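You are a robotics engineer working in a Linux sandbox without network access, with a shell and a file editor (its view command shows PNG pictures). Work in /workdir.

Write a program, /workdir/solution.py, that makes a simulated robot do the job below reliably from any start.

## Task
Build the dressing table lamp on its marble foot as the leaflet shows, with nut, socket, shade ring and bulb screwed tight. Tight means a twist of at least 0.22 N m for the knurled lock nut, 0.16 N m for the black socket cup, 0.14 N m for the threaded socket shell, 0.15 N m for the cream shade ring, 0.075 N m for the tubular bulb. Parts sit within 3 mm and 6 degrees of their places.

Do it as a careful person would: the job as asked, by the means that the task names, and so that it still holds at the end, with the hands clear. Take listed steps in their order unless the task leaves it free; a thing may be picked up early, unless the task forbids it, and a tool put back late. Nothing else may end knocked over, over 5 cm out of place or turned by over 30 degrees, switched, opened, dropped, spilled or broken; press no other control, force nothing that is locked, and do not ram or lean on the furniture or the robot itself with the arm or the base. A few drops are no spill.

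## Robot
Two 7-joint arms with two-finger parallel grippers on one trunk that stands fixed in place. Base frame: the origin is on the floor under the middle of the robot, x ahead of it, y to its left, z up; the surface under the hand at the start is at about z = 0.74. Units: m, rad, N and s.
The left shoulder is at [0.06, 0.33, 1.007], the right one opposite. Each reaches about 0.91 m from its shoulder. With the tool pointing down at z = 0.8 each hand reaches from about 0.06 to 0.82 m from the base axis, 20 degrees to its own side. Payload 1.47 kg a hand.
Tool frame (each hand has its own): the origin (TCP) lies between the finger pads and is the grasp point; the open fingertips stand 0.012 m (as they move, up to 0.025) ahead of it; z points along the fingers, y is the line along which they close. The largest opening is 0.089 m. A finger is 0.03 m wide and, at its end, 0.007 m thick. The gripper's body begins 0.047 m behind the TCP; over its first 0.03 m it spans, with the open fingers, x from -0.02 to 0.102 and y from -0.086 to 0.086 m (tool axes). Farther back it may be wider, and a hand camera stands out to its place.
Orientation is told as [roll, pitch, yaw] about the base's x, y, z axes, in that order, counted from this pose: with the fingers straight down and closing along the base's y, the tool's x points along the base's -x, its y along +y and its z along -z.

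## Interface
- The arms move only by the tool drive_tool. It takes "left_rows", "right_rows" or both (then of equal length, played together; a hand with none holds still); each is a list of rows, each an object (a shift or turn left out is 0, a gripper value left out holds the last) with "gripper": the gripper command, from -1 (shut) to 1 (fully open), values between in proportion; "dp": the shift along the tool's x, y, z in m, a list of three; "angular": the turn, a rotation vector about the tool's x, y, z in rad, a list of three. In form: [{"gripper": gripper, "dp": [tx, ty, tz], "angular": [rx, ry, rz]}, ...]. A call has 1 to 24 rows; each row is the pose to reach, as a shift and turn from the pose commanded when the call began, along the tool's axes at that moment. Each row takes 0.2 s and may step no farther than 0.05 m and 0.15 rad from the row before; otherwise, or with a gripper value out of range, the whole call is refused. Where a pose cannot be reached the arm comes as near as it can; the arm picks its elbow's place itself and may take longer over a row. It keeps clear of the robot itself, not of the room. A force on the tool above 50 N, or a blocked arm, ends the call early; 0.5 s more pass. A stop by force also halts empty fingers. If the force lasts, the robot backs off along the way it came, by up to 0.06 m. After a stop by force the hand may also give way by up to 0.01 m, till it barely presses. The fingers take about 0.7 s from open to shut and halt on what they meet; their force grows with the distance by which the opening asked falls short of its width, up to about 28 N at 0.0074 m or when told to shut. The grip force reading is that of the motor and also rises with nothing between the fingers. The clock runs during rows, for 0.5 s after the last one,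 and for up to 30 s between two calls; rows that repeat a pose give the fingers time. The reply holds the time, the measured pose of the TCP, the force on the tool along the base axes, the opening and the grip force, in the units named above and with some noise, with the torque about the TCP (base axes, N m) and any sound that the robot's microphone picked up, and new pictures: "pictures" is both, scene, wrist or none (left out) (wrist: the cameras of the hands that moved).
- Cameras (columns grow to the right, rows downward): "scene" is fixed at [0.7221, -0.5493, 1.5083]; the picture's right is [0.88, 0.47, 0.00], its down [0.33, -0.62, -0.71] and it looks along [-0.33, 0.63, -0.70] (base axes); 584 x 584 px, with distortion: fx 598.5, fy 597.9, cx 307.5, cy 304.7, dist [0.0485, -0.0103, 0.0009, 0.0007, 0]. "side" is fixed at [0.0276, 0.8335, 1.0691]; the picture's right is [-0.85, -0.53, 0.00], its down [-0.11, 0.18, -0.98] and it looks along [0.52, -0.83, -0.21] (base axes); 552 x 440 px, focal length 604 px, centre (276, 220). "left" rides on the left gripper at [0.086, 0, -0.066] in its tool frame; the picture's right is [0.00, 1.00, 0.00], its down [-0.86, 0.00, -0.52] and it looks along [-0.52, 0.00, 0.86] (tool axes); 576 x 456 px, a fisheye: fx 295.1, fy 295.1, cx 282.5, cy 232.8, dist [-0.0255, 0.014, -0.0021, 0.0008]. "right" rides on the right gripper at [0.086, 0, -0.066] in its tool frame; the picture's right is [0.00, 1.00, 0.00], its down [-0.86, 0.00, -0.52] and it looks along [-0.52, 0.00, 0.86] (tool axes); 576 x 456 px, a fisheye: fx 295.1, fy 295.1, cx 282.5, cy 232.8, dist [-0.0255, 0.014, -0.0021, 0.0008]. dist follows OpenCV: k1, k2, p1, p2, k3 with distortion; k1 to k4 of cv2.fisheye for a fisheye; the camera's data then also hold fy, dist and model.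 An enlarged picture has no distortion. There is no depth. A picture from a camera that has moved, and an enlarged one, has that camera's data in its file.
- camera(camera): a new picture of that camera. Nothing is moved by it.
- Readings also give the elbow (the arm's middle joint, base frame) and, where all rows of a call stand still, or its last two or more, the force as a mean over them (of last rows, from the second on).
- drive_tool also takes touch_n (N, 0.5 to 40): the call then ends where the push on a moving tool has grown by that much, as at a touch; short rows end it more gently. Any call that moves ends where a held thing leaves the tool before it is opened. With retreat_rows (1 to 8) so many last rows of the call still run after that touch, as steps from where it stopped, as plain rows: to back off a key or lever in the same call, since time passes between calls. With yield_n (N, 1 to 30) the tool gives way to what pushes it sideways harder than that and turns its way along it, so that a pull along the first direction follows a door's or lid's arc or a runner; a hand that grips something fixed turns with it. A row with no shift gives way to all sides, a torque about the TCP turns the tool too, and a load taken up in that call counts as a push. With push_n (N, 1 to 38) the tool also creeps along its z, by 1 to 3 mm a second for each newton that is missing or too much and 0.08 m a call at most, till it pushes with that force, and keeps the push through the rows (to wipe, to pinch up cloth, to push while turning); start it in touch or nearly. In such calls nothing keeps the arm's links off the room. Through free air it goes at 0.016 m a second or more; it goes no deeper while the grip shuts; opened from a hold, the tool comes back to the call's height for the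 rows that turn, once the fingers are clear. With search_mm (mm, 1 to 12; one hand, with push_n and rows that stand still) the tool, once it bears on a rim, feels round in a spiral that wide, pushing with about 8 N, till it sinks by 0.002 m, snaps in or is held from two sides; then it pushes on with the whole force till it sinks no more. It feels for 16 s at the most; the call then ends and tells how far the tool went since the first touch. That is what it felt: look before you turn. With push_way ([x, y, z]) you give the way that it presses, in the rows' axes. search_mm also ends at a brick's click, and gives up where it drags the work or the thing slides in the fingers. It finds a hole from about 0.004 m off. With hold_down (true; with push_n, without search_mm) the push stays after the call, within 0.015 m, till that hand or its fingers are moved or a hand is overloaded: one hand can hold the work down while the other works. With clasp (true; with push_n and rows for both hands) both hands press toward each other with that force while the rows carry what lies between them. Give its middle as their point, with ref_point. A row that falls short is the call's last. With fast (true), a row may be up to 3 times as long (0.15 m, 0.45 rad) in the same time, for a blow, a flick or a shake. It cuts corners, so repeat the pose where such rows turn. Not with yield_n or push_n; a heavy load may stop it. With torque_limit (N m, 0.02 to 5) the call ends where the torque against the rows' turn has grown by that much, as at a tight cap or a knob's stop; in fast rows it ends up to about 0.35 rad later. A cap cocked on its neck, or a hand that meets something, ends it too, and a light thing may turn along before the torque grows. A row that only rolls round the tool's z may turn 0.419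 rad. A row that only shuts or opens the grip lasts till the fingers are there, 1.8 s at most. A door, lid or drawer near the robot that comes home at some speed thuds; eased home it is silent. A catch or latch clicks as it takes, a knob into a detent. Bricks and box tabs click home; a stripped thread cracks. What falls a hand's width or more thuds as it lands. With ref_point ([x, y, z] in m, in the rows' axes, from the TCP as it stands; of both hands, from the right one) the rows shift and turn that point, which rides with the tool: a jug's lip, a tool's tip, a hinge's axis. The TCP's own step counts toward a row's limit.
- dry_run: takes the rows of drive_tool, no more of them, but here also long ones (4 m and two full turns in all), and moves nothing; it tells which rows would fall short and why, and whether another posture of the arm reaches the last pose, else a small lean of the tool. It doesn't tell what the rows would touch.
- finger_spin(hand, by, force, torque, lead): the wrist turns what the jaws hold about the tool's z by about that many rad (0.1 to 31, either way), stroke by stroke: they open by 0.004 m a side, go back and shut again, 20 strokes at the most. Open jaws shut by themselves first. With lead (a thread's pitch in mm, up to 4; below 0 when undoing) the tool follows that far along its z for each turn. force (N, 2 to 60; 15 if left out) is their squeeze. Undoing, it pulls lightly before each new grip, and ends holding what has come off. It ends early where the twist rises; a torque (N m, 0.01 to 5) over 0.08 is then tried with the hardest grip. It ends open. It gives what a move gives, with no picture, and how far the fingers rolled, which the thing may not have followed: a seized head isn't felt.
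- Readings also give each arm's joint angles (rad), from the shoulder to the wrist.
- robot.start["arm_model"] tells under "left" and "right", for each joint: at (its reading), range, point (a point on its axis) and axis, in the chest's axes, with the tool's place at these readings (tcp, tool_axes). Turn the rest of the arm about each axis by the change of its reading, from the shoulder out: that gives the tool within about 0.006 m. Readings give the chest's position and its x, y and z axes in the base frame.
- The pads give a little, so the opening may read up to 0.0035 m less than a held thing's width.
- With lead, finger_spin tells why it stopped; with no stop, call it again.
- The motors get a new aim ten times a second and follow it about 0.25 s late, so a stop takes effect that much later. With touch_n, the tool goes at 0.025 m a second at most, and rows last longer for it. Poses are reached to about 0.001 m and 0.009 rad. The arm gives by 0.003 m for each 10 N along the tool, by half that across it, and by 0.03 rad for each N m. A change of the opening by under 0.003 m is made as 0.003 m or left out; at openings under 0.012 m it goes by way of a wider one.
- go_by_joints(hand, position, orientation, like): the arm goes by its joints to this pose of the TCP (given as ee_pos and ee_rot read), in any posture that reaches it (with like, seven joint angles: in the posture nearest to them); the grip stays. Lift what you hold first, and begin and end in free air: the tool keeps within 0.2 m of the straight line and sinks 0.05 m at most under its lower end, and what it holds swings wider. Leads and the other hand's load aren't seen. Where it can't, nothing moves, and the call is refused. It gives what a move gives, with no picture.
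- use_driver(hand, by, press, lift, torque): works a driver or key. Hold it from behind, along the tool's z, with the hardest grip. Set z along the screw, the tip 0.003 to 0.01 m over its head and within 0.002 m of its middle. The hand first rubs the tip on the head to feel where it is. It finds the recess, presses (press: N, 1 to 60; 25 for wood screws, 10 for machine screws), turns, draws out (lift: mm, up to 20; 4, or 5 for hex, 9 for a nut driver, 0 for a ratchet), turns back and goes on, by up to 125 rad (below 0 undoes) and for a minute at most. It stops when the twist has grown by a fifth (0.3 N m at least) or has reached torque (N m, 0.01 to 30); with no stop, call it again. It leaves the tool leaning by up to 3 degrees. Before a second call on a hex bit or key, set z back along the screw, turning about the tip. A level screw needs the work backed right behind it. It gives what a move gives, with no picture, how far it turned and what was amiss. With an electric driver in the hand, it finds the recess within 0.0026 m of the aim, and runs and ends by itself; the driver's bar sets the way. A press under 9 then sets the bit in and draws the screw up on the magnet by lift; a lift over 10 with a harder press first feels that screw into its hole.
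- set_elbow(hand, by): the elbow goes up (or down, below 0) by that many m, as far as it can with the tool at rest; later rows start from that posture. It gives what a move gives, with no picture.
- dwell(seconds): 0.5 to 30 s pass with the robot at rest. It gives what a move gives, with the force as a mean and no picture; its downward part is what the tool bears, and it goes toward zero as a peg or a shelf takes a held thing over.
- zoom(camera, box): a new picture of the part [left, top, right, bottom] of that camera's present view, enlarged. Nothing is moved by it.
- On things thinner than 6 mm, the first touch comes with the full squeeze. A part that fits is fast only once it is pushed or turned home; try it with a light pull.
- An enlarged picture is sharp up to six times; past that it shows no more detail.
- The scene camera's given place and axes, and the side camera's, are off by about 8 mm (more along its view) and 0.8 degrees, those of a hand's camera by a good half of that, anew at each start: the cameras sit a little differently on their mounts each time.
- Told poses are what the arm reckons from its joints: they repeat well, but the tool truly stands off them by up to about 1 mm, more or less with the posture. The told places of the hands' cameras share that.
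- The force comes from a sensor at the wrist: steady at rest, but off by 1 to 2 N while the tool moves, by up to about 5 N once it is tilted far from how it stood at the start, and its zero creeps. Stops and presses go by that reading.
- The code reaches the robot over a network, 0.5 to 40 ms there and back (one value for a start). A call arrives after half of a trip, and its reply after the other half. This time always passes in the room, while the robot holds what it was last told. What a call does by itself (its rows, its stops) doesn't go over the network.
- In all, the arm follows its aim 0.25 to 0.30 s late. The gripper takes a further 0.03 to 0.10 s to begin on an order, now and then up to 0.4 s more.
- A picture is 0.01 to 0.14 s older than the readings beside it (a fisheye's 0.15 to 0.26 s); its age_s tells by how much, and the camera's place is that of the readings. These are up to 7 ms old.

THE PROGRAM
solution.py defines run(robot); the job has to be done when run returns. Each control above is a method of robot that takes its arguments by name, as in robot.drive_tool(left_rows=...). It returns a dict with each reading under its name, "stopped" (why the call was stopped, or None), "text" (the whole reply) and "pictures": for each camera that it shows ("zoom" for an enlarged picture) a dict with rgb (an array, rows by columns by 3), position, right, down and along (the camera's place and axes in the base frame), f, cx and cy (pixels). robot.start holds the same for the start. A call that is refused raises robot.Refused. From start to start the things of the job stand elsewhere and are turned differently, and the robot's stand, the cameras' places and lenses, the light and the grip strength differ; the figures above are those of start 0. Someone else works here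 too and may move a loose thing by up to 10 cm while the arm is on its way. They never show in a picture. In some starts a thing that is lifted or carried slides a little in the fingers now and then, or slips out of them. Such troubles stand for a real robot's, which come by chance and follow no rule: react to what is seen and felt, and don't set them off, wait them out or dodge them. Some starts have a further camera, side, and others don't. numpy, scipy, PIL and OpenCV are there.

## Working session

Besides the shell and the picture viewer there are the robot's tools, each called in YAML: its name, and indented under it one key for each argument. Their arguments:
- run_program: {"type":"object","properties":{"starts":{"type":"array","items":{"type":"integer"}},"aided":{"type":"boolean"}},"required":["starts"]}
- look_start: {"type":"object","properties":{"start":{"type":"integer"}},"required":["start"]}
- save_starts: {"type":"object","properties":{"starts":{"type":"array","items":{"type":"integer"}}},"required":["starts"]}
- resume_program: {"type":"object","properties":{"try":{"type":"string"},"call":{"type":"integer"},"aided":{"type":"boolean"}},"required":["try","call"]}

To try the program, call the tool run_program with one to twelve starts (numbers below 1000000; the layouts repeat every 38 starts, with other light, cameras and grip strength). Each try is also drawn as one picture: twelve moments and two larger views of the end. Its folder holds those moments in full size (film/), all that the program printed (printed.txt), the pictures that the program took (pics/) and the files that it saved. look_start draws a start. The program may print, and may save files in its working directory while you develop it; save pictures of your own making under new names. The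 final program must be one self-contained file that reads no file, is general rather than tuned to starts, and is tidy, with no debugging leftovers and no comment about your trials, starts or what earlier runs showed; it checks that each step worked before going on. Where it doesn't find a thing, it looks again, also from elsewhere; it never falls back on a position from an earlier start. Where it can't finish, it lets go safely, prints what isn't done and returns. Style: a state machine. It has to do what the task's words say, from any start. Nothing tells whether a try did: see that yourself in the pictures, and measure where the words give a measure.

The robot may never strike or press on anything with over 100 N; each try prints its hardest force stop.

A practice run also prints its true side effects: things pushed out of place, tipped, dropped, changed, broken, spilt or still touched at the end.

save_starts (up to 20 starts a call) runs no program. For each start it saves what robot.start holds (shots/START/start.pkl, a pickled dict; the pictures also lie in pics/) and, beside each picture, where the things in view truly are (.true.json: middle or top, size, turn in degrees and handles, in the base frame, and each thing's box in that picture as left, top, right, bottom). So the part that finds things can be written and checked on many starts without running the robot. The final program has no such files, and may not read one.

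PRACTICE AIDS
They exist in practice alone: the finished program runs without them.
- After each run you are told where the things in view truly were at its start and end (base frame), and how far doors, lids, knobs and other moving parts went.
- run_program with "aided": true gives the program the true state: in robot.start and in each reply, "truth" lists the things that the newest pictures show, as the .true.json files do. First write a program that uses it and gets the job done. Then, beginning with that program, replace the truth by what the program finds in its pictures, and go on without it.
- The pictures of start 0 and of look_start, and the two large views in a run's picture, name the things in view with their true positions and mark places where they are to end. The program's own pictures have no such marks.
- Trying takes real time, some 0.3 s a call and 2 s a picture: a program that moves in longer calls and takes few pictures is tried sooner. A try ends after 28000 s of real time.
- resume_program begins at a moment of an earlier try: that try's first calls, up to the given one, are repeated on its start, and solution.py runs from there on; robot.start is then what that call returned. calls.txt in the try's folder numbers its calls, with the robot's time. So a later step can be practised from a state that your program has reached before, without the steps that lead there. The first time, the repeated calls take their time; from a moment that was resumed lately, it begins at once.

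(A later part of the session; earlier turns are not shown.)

View /workdir/dev/m1.png

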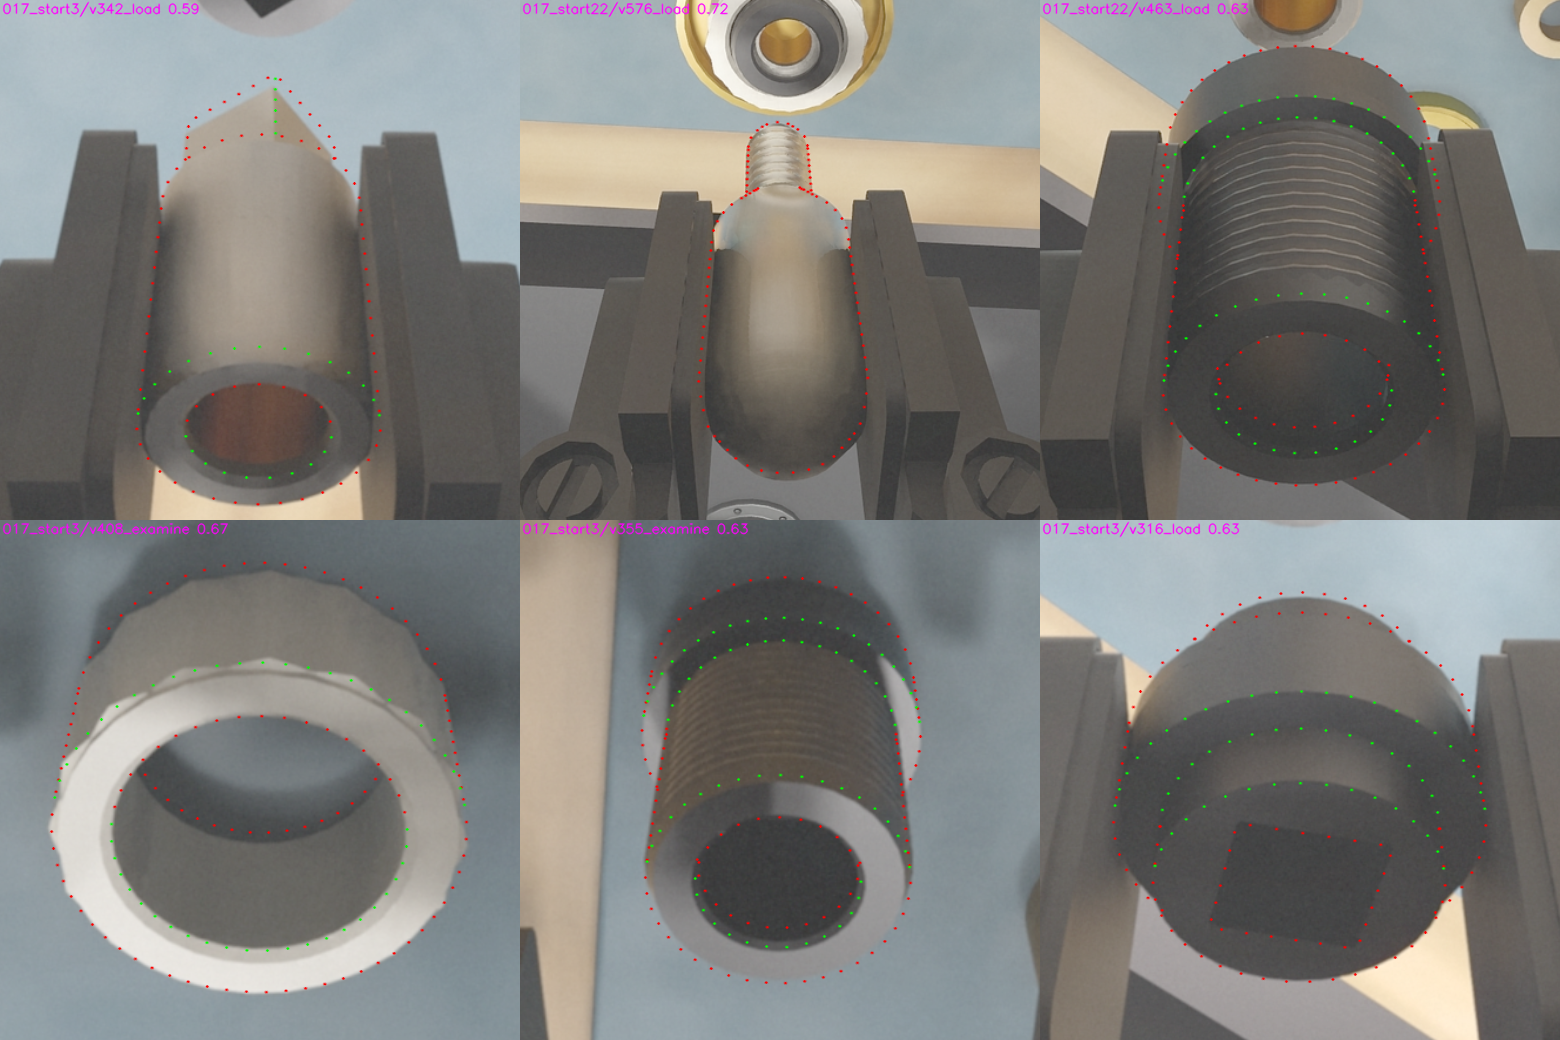

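```bash
cd /workdir; ls; ls src dev; wc -l src/*.py
```

```text
data
dev
pics
runs
shots
solution.py
src
start0
dev:
S.py
__pycache__
build.py
cam.py
collect1.py
collect2.py
collect3.py
devlog.py
ed.py
fake.py
lg.sh
m1.png
mont.py
mot.py
probe1.py
rec.py
replay.py
stats.py
t1.py
t10.py
t11.py
t12.py
t13.py
t14.py
t15.py
t16.py
t17.py
t18.py
t19.py
t2.py
t3.py
t4.py
t5.py
t6.py
t7.py
t8.py
t9.py
tr.sh
trace.py

src:
a_base.py
b_parts.py
c_sight.py
c_tell.py
d_arm.py
e_bench.py
f_plans.py
g_look.py
h_job.py
  152 src/a_base.py
  354 src/b_parts.py
   95 src/c_sight.py
  146 src/c_tell.py
  284 src/d_arm.py
  153 src/e_bench.py
  272 src/f_plans.py
   75 src/g_look.py
  401 src/h_job.py
 1932 total
```

```bash
cd /workdir; cat src/a_base.py src/b_parts.py
```

```text
"""Builds the dressing table lamp with two arms and their hand cameras."""
from dataclasses import dataclass, field, replace
from enum import Enum, auto
from functools import cached_property, lru_cache
from itertools import islice, product

import cv2
import numpy as np
from scipy import ndimage
from scipy.spatial.transform import Rotation

UP = np.array([0.0, 0.0, 1.0])
TOOL_DOWN = np.diag([-1.0, 1.0, -1.0])
FULL_GAP = 0.089
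TABLE_Z = 0.74
MAT_Z = TABLE_Z + 0.009
FOOT_Z = MAT_Z + 0.026


class Trouble(Exception):
    """A step did not work out and may be tried again."""


class Refusal(Trouble):
    """The robot refused a call, and nothing has moved."""


# ---------------------------------------------------------------- geometry

def unit(v):
    v = np.asarray(v, float)
    return v / np.maximum(np.linalg.norm(v, axis=-1, keepdims=True), 1e-12)


def turn(rotvec):
    return cv2.Rodrigues(np.asarray(rotvec, float))[0]


def turn_between(a, b):
    """Rotation vector that takes the frame a to the frame b, in a's axes."""
    return Rotation.from_matrix(a.T @ b).as_rotvec()


def wrap(angle, period=2 * np.pi):
    return (angle + period / 2) % period - period / 2


def heading(yaw):
    return np.array([np.cos(yaw), np.sin(yaw), 0.0])


def frame_about(axis, towards=(1.0, 0.0, 0.0)):
    """A frame with z along axis and x as near to towards as it can be."""
    x = np.asarray(towards, float) - np.dot(towards, axis) * axis
    if np.linalg.norm(x) < 1e-6:
        x = np.cross(axis, (0.3, 0.9, 0.1))
    x = unit(x)
    return np.stack([x, np.cross(axis, x), axis], axis=1)


def tool_frame(yaw, lean=0.0, roll=0.0):
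    """Tool axes: a positive lean lowers the camera's side, a roll tilts the closing line."""
    return turn(UP * yaw) @ turn((0, -lean, 0)) @ turn((roll, 0, 0)) @ TOOL_DOWN


def attitude_of(R):
    """The yaw, lean and roll of tool axes."""
    return np.array([np.arctan2(-R[1, 0], -R[0, 0]), -np.arcsin(np.clip(R[2, 0], -1, 1)),
                     np.arctan2(R[2, 1], -R[2, 2])])


def tip_reach(gap):
    """How far the fingertips stand ahead of the TCP: they swing on a linkage."""
    return np.sqrt(0.055 ** 2 - (gap / 2 - 0.009) ** 2) - 0.0295


@dataclass
class Pose:
    """A tool pose. The yaw is not wrapped, so it also tells how the wrist is wound."""
    p: np.ndarray
    yaw: float
    lean: float = 0.0
    roll: float = 0.0

    @property
    def attitude(self):
        return np.array([self.yaw, self.lean, self.roll])

    @property
    def R(self):
        return tool_frame(*self.attitude)

    def shifted(self, by):
        return replace(self, p=self.p + by)

    def at_height(self, z):
        return self.shifted(UP * (z - self.p[2]))

    def backed(self, by):
        return self.shifted(-by * self.R[:, 2])

    def towards(self, other, s):
        return Pose(self.p + s * (other.p - self.p),
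                    *self.attitude + s * (other.attitude - self.attitude))


class View:
    """A picture with its camera; error is the mount's shift and turn in the camera's axes."""

    def __init__(self, picture, error, hand=None, cast=0.0):
        self.rgb = picture.get("rgb")
        self.cast = cast
        self.blockers = [hand] if hand else []
        self.told_p = np.asarray(picture["position"], float)
        axes = np.stack([picture["right"], picture["down"], picture["along"]], axis=1)
        self.told_R = Rotation.from_matrix(axes).as_matrix()
        self.f = np.array([picture["f"], picture.get("fy", picture["f"])], float)
        self.c = np.array([picture["cx"], picture["cy"]], float)
        self.fisheye = picture["dist"] if picture.get("model") == "fisheye" else None
        self.correct(error)

    def correct(self, error):
        self.p = self.told_p + self.told_R @ error[:3]
        self.R = self.told_R @ turn(error[3:])

    @cached_property
    def tones(self):
        """Smoothed logarithmic colours, so that edges count alike in light and shade."""
        return cv2.GaussianBlur(np.log(self.rgb.astype(np.float32) + 25), (0, 0), 0.9)

    def project(self, points):
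        d = (np.asarray(points) - self.p) @ self.R
        if self.fisheye is None:
            return d[..., :2] / np.maximum(d[..., 2:], 1e-6) * self.f + self.c
        r = np.linalg.norm(d[..., :2], axis=-1, keepdims=True) + 1e-12
        a = np.arctan2(r, d[..., 2:])
        bent = a * np.polyval(np.r_[self.fisheye[::-1], 1.0], a * a)
        return d[..., :2] / r * bent * self.f + self.c

    def contains(self, pixels, margin=0):
        size = np.array(self.rgb.shape[1::-1]) - 1
        inside = np.all((pixels >= margin) & (pixels <= size - margin), axis=-1)
        if self.fisheye is not None:
            inside &= np.linalg.norm(pixels - self.c, axis=-1) < self.f[0]
        return inside

    def shows(self, points, others=()):
        """Which points are in the picture, and behind neither the hand nor the other things."""
        shown = self.contains(self.project(points), 3)
        for blocker in [*self.blockers, *others]:
            shown[shown] = ~blocker.blocks(points[shown], self.p)
        return shown


# ---------------------------------------------------------------- shapes of the things

class Shape:
    """A turned shape: an outline of (radius, height) in mm, anticlockwise, and maybe a square.

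    The grip is (width, low, high) in mm: the band that the fingers may close on.
    The square is (half width, low, high) in mm: a peg, or a socket's mouth if low == high.
    The shape's own frame has its origin on the axis at half its height.
    """

    CELL = 0.0004

    def __init__(self, name, colour, outline, grip=(0, 0, 0), square=None, symmetric=False):
        self.name, self.colour, self.symmetric = name, colour, symmetric
        self.outline = np.array(outline, float) / 1000
        self.radius, self.height = self.outline.max(axis=0)
        self.outline[:, 1] -= self.height / 2
        self.square = square and np.array(square) / 1000 - [0, self.height / 2, self.height / 2]
        self.width, self.band = grip[0] / 1000, np.array(grip[1:]) / 1000 - self.height / 2
        self.size = np.hypot(self.radius, self.height / 2)
        run = np.roll(self.outline, -1, axis=0) - self.outline
        self.normals = unit(run[:, ::-1] * [1, -1])
        self.sharp = np.sum(self.normals * np.roll(self.normals, 1, axis=0), axis=1) < 0.82
        self.solid = self._raster()
        around = np.linspace(0, 2 * np.pi, 36, endpoint=False)
        rings = [self._at(r, z, around) for r, z in self.outline]
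        self.pieces = [np.vstack(pair) for pair in zip(rings, rings[1:] + rings[:1])]
        rings += [self._at(*(start + share * way), around) for start, way in zip(self.outline, run)
                  if way[1] > 0.02 for share in np.linspace(0, 1, int(way[1] / 0.008))[1:-1]]
        if self.square is not None:
            half, low, high = self.square
            corners = np.pi / 4 + np.arange(4) * np.pi / 2
            self.corners = [self._at(half * np.sqrt(2), z, corners) for z in (low, high)]
            self.pieces.append(np.vstack(self.corners))
            rings += self.corners
        self.points = np.vstack(rings)

    @staticmethod
    def _at(r, z, angle):
        return np.stack(np.broadcast_arrays(r * np.cos(angle), r * np.sin(angle), z), axis=-1)

    def _raster(self):
        solid = np.zeros((int(self.height / self.CELL) + 5, int(self.radius / self.CELL) + 5),
                         np.uint8)
        cells = (self.outline + [0, self.height / 2]) / self.CELL + [0, 2]
        cv2.fillPoly(solid, [np.round(cells * 8).astype(np.int32)], 1, shift=3)
        return cv2.erode(solid, np.ones((3, 3), np.uint8)) > 0

    def blocks(self, points, eye):
        """Which points it hides from the eye."""
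        way = unit(eye - points)
        hidden = np.linalg.norm(np.cross(points, way), axis=1) < self.size
        points, way = points[hidden], way[hidden]
        start = np.maximum(-np.sum(points * way, axis=1, keepdims=True) - self.size, 0.0008)
        steps = start + np.arange(0, 2 * self.size, 0.0007)
        walk = points[:, None] + steps[..., None] * way[:, None]
        rows = np.round((walk[..., 2] + self.height / 2) / self.CELL + 2).astype(int)
        columns = np.round(np.hypot(walk[..., 0], walk[..., 1]) / self.CELL).astype(int)
        hidden[hidden] = self.solid[np.clip(rows, 0, len(self.solid) - 1),
                                    np.minimum(columns, self.solid.shape[1] - 1)].any(axis=1)
        return hidden

    def edges(self, eye, spacing):
        """Points on the edges seen from eye: places, directions, and which lie on an outline."""
        places, directions, outer = [], [], []

        def line(a, b, is_outer):
            n = int(np.linalg.norm(b - a) / spacing + 0.5)
            places.append(a + (np.arange(n)[:, None] + 0.5) / max(n, 1) * (b - a))
            directions.append(np.tile(unit(b - a), (n, 1)))
            outer.append(np.full(n, is_outer))

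        far, side = np.hypot(eye[0], eye[1]) + 1e-9, np.arctan2(eye[1], eye[0])
        for i, (r, z) in enumerate(self.outline):
            (nr, nz), end = self.normals[i], self.outline[(i + 1) % len(self.outline)]
            grazing = (nr * r - nz * (eye[2] - z)) / (nr * far) if abs(nr) > 1e-6 else 2.0
            if abs(grazing) < 1 and nr > 0:
                for angle in side + np.arccos(grazing) * np.array([1, -1]):
                    line(self._at(r, z, angle), self._at(*end, angle), True)
            angle = side + np.linspace(0, 2 * np.pi, int(2 * np.pi * r / spacing), endpoint=False)
            facing = [n[0] * (far * np.cos(angle - side) - r) + n[1] * (eye[2] - z) > 0
                      for n in self.normals[[i - 1, i]]]
            rim = facing[0] != facing[1]
            keep = rim | (facing[0] & self.sharp[i])
            places.append(self._at(r, z, angle[keep]))
            directions.append(self._at(1, 0, angle[keep] + np.pi / 2))
            outer.append(rim[keep])
        if self.square is not None:
            low, high = self.corners
            is_peg = self.square[1] < self.square[2]
            flanks = [(low[i - 1] + low[i])[:2] @ (eye - low[i])[:2] > 0 for i in range(4)]
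            end_seen = eye[2] < self.square[1] or not is_peg
            for i in range(4):
                if flanks[i] or end_seen:
                    line(low[i - 1], low[i], flanks[i] != end_seen or not is_peg)
                if flanks[i] or flanks[(i + 1) % 4]:
                    line(low[i], high[i], flanks[i] != flanks[(i + 1) % 4])
        places, directions, outer = map(np.concatenate, (places, directions, outer))
        seen = ~self.blocks(places, eye)
        return places[seen], directions[seen], outer[seen]


def bored(wall, bore):
    """An outline made of an outer wall, from bottom to top, and a countersunk bore."""
    top = wall[-1][1]
    return [(bore + 0.9, 0), *wall, (bore + 0.9, top), (bore, top - 0.9), (bore, 0.9)]


def tube(bore, radius, height):
    return [(bore, 0), (radius, 0), (radius, height), (bore, height)]


def barrel(radius, height):
    rise = np.arcsin(height / 2 / radius) * np.linspace(-1, 1, 9)
    return [(radius * np.cos(a), height / 2 + radius * np.sin(a)) for a in rise]


def bevelled(radius, height, bevel):
    return [(radius - bevel, 0), (radius, bevel), (radius, height - bevel), (radius - bevel, height)]


FOOT = Shape("marble foot", "white", [(0, 0), (70, 0), (70, 23), (67, 26), (5, 26), (5, 151.5),
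                                      (3.7, 153), (0, 153)])
ROD_END = Shape("rod's end", "steel", [(0, 0), (5, 0), (5, 12.5), (3.7, 14), (0, 14)])
PLINTH = Shape("brass plinth", "brass", bored([(21, 0), (21, 8), (12, 12)], 5.4), (42, 0, 8))
BALL = Shape("teal ball", "teal", bored(barrel(26, 36), 5.4), (51, 16, 20), symmetric=True)
SPACER = Shape("brass spacer", "brass", bored(bevelled(12.5, 10, 0.9), 5.4), (25, 1, 9),
               symmetric=True)
DRUM = Shape("walnut drum", "walnut", bored(bevelled(22, 18, 2), 5.4), (44, 2, 16), symmetric=True)
BEAD = Shape("pink bead", "pink", bored(barrel(18, 22), 5.4), (35.5, 9, 13), symmetric=True)
NUT = Shape("lock nut", "steel", tube(5.5, 13.3, 10), (28, 0, 10), symmetric=True)
CUP = Shape("socket cup", "black", [(5.9, 0), (12, 0), (12, 8), (16, 8), (16, 18), (12, 18),
                                    (12, 24), (0, 24), (0, 10), (5.2, 10)],
            (32, 8, 18), square=(6.4, 24, 24))
CORE = Shape("porcelain core", "white", [(0, 13), (10.5, 13), (10.5, 39.7), (6.3, 40), (6.3, 25),
                                         (0, 25)], (21, 15, 39), square=(6, 0, 13))
SHELL = Shape("socket shell", "black", [(12.7, 0), (16, 0), (16, 10), (13.2, 10), (13.1, 36),
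                                        (8.2, 36), (8.2, 33), (11.3, 33), (11.3, 6), (12.7, 6)],
              (26.4, 12, 36))
DISH = Shape("gallery dish", "brass", [(14.3, 0), (28, 0), (28, 10), (25.5, 10), (25.5, 3),
                                       (14.3, 3)], (56, 0, 10))
RING = Shape("shade ring", "white", tube(14, 19.6, 19), (39.5, 0, 19), symmetric=True)
BULB = Shape("bulb", "white", [(0, 0), (4.7, 0), (5.7, 2), (5.7, 21), (11, 30), (11, 58),
                               (10, 62.2), (7.5, 65.5), (4, 67.5), (0, 68)], (22, 33, 58))
CHIMNEY = Shape("glass chimney", "amber", tube(22, 24, 85), (48, 48, 76), symmetric=True)
CROWN = Shape("brass crown", "brass", [(0, 0), (19.5, 0), (21, 1.5), (21, 7), (25, 7), (25, 9.5),
                                       (7, 14), (7, 25), (4, 28), (0, 28)], (14, 14, 25))
WIDE_STAND = Shape("wide stand", "beech", tube(9, 16.1, 11), symmetric=True)
SLIM_STAND = Shape("slim stand", "beech", tube(6.5, 13, 15), symmetric=True)


@dataclass(frozen=True)
class Thread:
    """A thread's lead in m, the turns that it takes, and the twist to tighten it with in N m."""
    lead: float
    turns: float
    torque: float


@dataclass(frozen=True, eq=False)
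class Step:
    """A step of the leaflet, in m.

    The part goes onto the shape that centres it, till its underside is at seat above the mat.
    The fingertips stay at least tips above its underside.
    """
    shape: Shape
    onto: Shape
    seat: float
    tips: float
    thread: Thread = None

    @property
    def home(self):
        """The height of the part's middle in the finished lamp."""
        return MAT_Z + self.seat + self.shape.height / 2

    @property
    def rest(self):
        """The height of the part's middle once it is put on, before any screwing."""
        return self.home + (self.thread.lead * self.thread.turns if self.thread else 0)


LEAFLET = [Step(PLINTH, ROD_END, 0.026, 0.001),
           Step(BALL, ROD_END, 0.038, 0.006),
           Step(SPACER, ROD_END, 0.074, 0.001),
           Step(DRUM, ROD_END, 0.084, 0.004),
           Step(SPACER, ROD_END, 0.102, 0.001),
           Step(BEAD, ROD_END, 0.112, 0.003),
           Step(NUT, ROD_END, 0.134, 0.001, Thread(0.001, 6, 0.27)),
           Step(CUP, ROD_END, 0.145, 0.008, Thread(0.001, 3, 0.2)),
           Step(CORE, CUP, 0.156, 0.015),
           Step(SHELL, CORE, 0.164, 0.012, Thread(0.0015, 3, 0.175)),
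           Step(DISH, SHELL, 0.174, 0.001),
           Step(RING, SHELL, 0.177, 0.01, Thread(0.002, 3, 0.185)),
           Step(BULB, RING, 0.181, 0.034, Thread(0.0025, 2, 0.095)),
           Step(CHIMNEY, DISH, 0.177, 0.05),
           Step(CROWN, CHIMNEY, 0.255, 0.0145)]
STANDS = [WIDE_STAND, SLIM_STAND]


@dataclass(eq=False)
class Thing:
    """A shape at a place: p is its middle, R its axes, match how well the pictures bear it out."""
    shape: Shape
    p: np.ndarray
    R: np.ndarray = field(default_factory=lambda: np.eye(3))
    match: float = 0.0

    @property
    def axis(self):
        """Its upward axis; either end may count as the top of a symmetric thing."""
        return self.R[:, 2] * (-1 if self.shape.symmetric and self.R[2, 2] < 0 else 1)

    @property
    def tilt(self):
        return np.arccos(np.clip(self.axis[2], -1, 1))

    @property
    def is_flat(self):
        """Whether it stands level on one of its ends."""
        return abs(self.R[2, 2]) > 0.997

    @property
    def points(self):
        return self.p + self.shape.points @ self.R.T

    @property
    def pieces(self):
        """Sets of points whose convex hulls make it up."""
        return [self.p + piece @ self.R.T for piece in self.shape.pieces]

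    def carried(self, tool):
        """Where it is in the room, if it is given in the frame of a tool at that pose."""
        return Thing(self.shape, tool.p + tool.R @ self.p, tool.R @ self.R, self.match)

    def seen_from(self, tool):
        return Thing(self.shape, (self.p - tool.p) @ tool.R, tool.R.T @ self.R, self.match)

    def moved(self, shift=0.0, rotvec=(0, 0, 0)):
        return Thing(self.shape, self.p + shift, turn(rotvec) @ self.R, self.match)

    def aligned(self, axis):
        """Turned by the least angle till its own z runs along the axis."""
        return Thing(self.shape, self.p, frame_about(axis, self.R[:, 0]), self.match)

    def edges(self, view, spacing):
        places, directions, outer = self.shape.edges((view.p - self.p) @ self.R, spacing)
        return self.p + places @ self.R.T, directions @ self.R.T, outer

    def blocks(self, points, eye):
        return self.shape.blocks((points - self.p) @ self.R, (eye - self.p) @ self.R)

    def cover(self, view):
        """The pixels that it covers, holes included."""
        mask = np.zeros(view.rgb.shape[:2], np.uint8)
        for piece in self.pieces:
            pixels = np.clip(view.project(piece), -4000, 4000)
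            cv2.fillConvexPoly(mask, cv2.convexHull(np.round(pixels).astype(np.int32)), 1)
        return mask > 0


# ---------------------------------------------------------------- fitting shapes to edges

class EdgeTrace:
    """What a picture shows across each edge of a thing, within reach (m) to either side."""

    def __init__(self, thing, view, reach, others=()):
        places, directions, outer = thing.edges(view, max(0.0012, thing.shape.size / 22))
        pixels = view.project(places)
        keep = view.shows(places, others)
        self.share_seen = keep.mean()
        self.places, pixels = places[keep], pixels[keep]
        along = view.project(self.places + 1e-4 * directions[keep]) - pixels
        self.scale = view.f[0] / np.linalg.norm(thing.p - view.p)
        self.weight = (np.where(outer[keep], 1.0, 0.5)
                       * np.minimum(np.linalg.norm(along, axis=1) / (0.5e-4 * self.scale), 1.0))
        along = unit(along)
        normal = along[:, ::-1] * [1, -1]
        self.slope = np.stack([np.sum((view.project(self.places + 1e-4 * e) - pixels) * normal, 1)
                               for e in np.eye(3)], axis=1) / (1e-4 * self.scale)
        grain = max(0.7, 0.00012 * self.scale)
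        steps = grain * np.arange(-int(reach * self.scale / grain) - 3,
                                  int(reach * self.scale / grain) + 4)
        self.offsets = steps[2:-2] / self.scale
        self.strength = np.zeros((len(pixels), len(self.offsets)))
        self.peaks = np.zeros_like(self.strength) + self.offsets
        if len(pixels):
            self._read(view, pixels[:, None] + steps[:, None] * normal[:, None],
                       2 * grain * along[:, None])

    def _read(self, view, grid, along):
        left, middle, right = (
            cv2.remap(view.tones, (grid + k * along).astype(np.float32), None, cv2.INTER_LINEAR,
                      borderMode=cv2.BORDER_REPLICATE) for k in (-1, 0, 1))
        tones = (left + middle + right) / 3
        step = np.linalg.norm(tones[:, 2:] - tones[:, :-2], axis=2)
        skew = np.linalg.norm(right - left, axis=2)[:, 2:-2] / 2
        before, at, after = step[:, :-2], step[:, 1:-1], step[:, 2:]
        crest = (at >= before) & (at > after)
        self.strength = crest * at ** 2 / (at ** 2 + 0.05 ** 2 + 2 * skew ** 2)
        bend = np.minimum(before - 2 * at + after, -1e-6)
        self.peaks += crest * (before - after) / (2 * bend) * (self.offsets[1] - self.offsets[0])

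    def pull(self, moved, width):
        """For each edge point, where the picture's edge lies, and how much that counts."""
        near = self.strength ** 2 * np.exp(-0.5 * ((self.peaks - moved[:, None]) / width) ** 2)
        total = near.sum(axis=1) + 1e-9
        return (near * self.peaks).sum(axis=1) / total, self.weight * total / (total + 0.3)

    def match(self, width=0.0005):
        if not len(self.weight):
            return 0.0
        near = self.strength * np.exp(-0.5 * (self.peaks / width) ** 2)
        return float(np.average(near.max(axis=1), weights=self.weight + 1e-9)
                     * min(1.0, self.share_seen / 0.4))


def fit(thing, views, reach=0.004, slack=(0.02,) * 3 + (0.5,) * 3, axes=np.eye(3), others=(),
        mount_error=None):
    """Moves the thing till its edges lie on those in the views.

    slack tells how far it may well shift along and turn about the given axes.
    With mount_error, that array is fitted too, and the views are corrected by it.
    """
    spread = np.r_[slack, [] if mount_error is None else [0.01] * 3 + [0.02] * 3]
    stiffness, gone = (0.0008 / spread) ** 2, np.zeros(len(spread))
    widths = [w for w in (0.004, 0.002, 0.001) if w < reach] + [0.0005, 0.0003]
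    for width in widths:
        traces = [EdgeTrace(thing, view, 3 * width, others) for view in views]
        slopes = []
        for trace, view in zip(traces, views):
            columns = [trace.slope @ axes, np.cross(trace.places - thing.p, trace.slope) @ axes]
            if mount_error is not None:
                columns += [-trace.slope @ view.R,
                            -np.cross(trace.places - view.p, trace.slope) @ view.R]
            slopes.append(np.hstack(columns))
        jac, x = np.vstack(slopes), np.zeros(len(spread))
        for _ in range(8):
            pulls = [trace.pull(slope @ x, width) for trace, slope in zip(traces, slopes)]
            goal, weight = (np.concatenate(column) for column in zip(*pulls))
            hold = stiffness * (width / 0.0005)
            x = np.linalg.solve(jac.T @ (weight[:, None] * jac) + np.diag(hold),
                                jac.T @ (weight * goal) - hold * gone)
        gone += x
        thing = thing.moved(axes @ x[:3], axes @ x[3:6])
        if mount_error is not None:
            mount_error += x[6:]
            for view in views:
                view.correct(mount_error)
    thing.match = np.mean([EdgeTrace(thing, view, 0.0015, others).match() for view in views])
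    return thing
```

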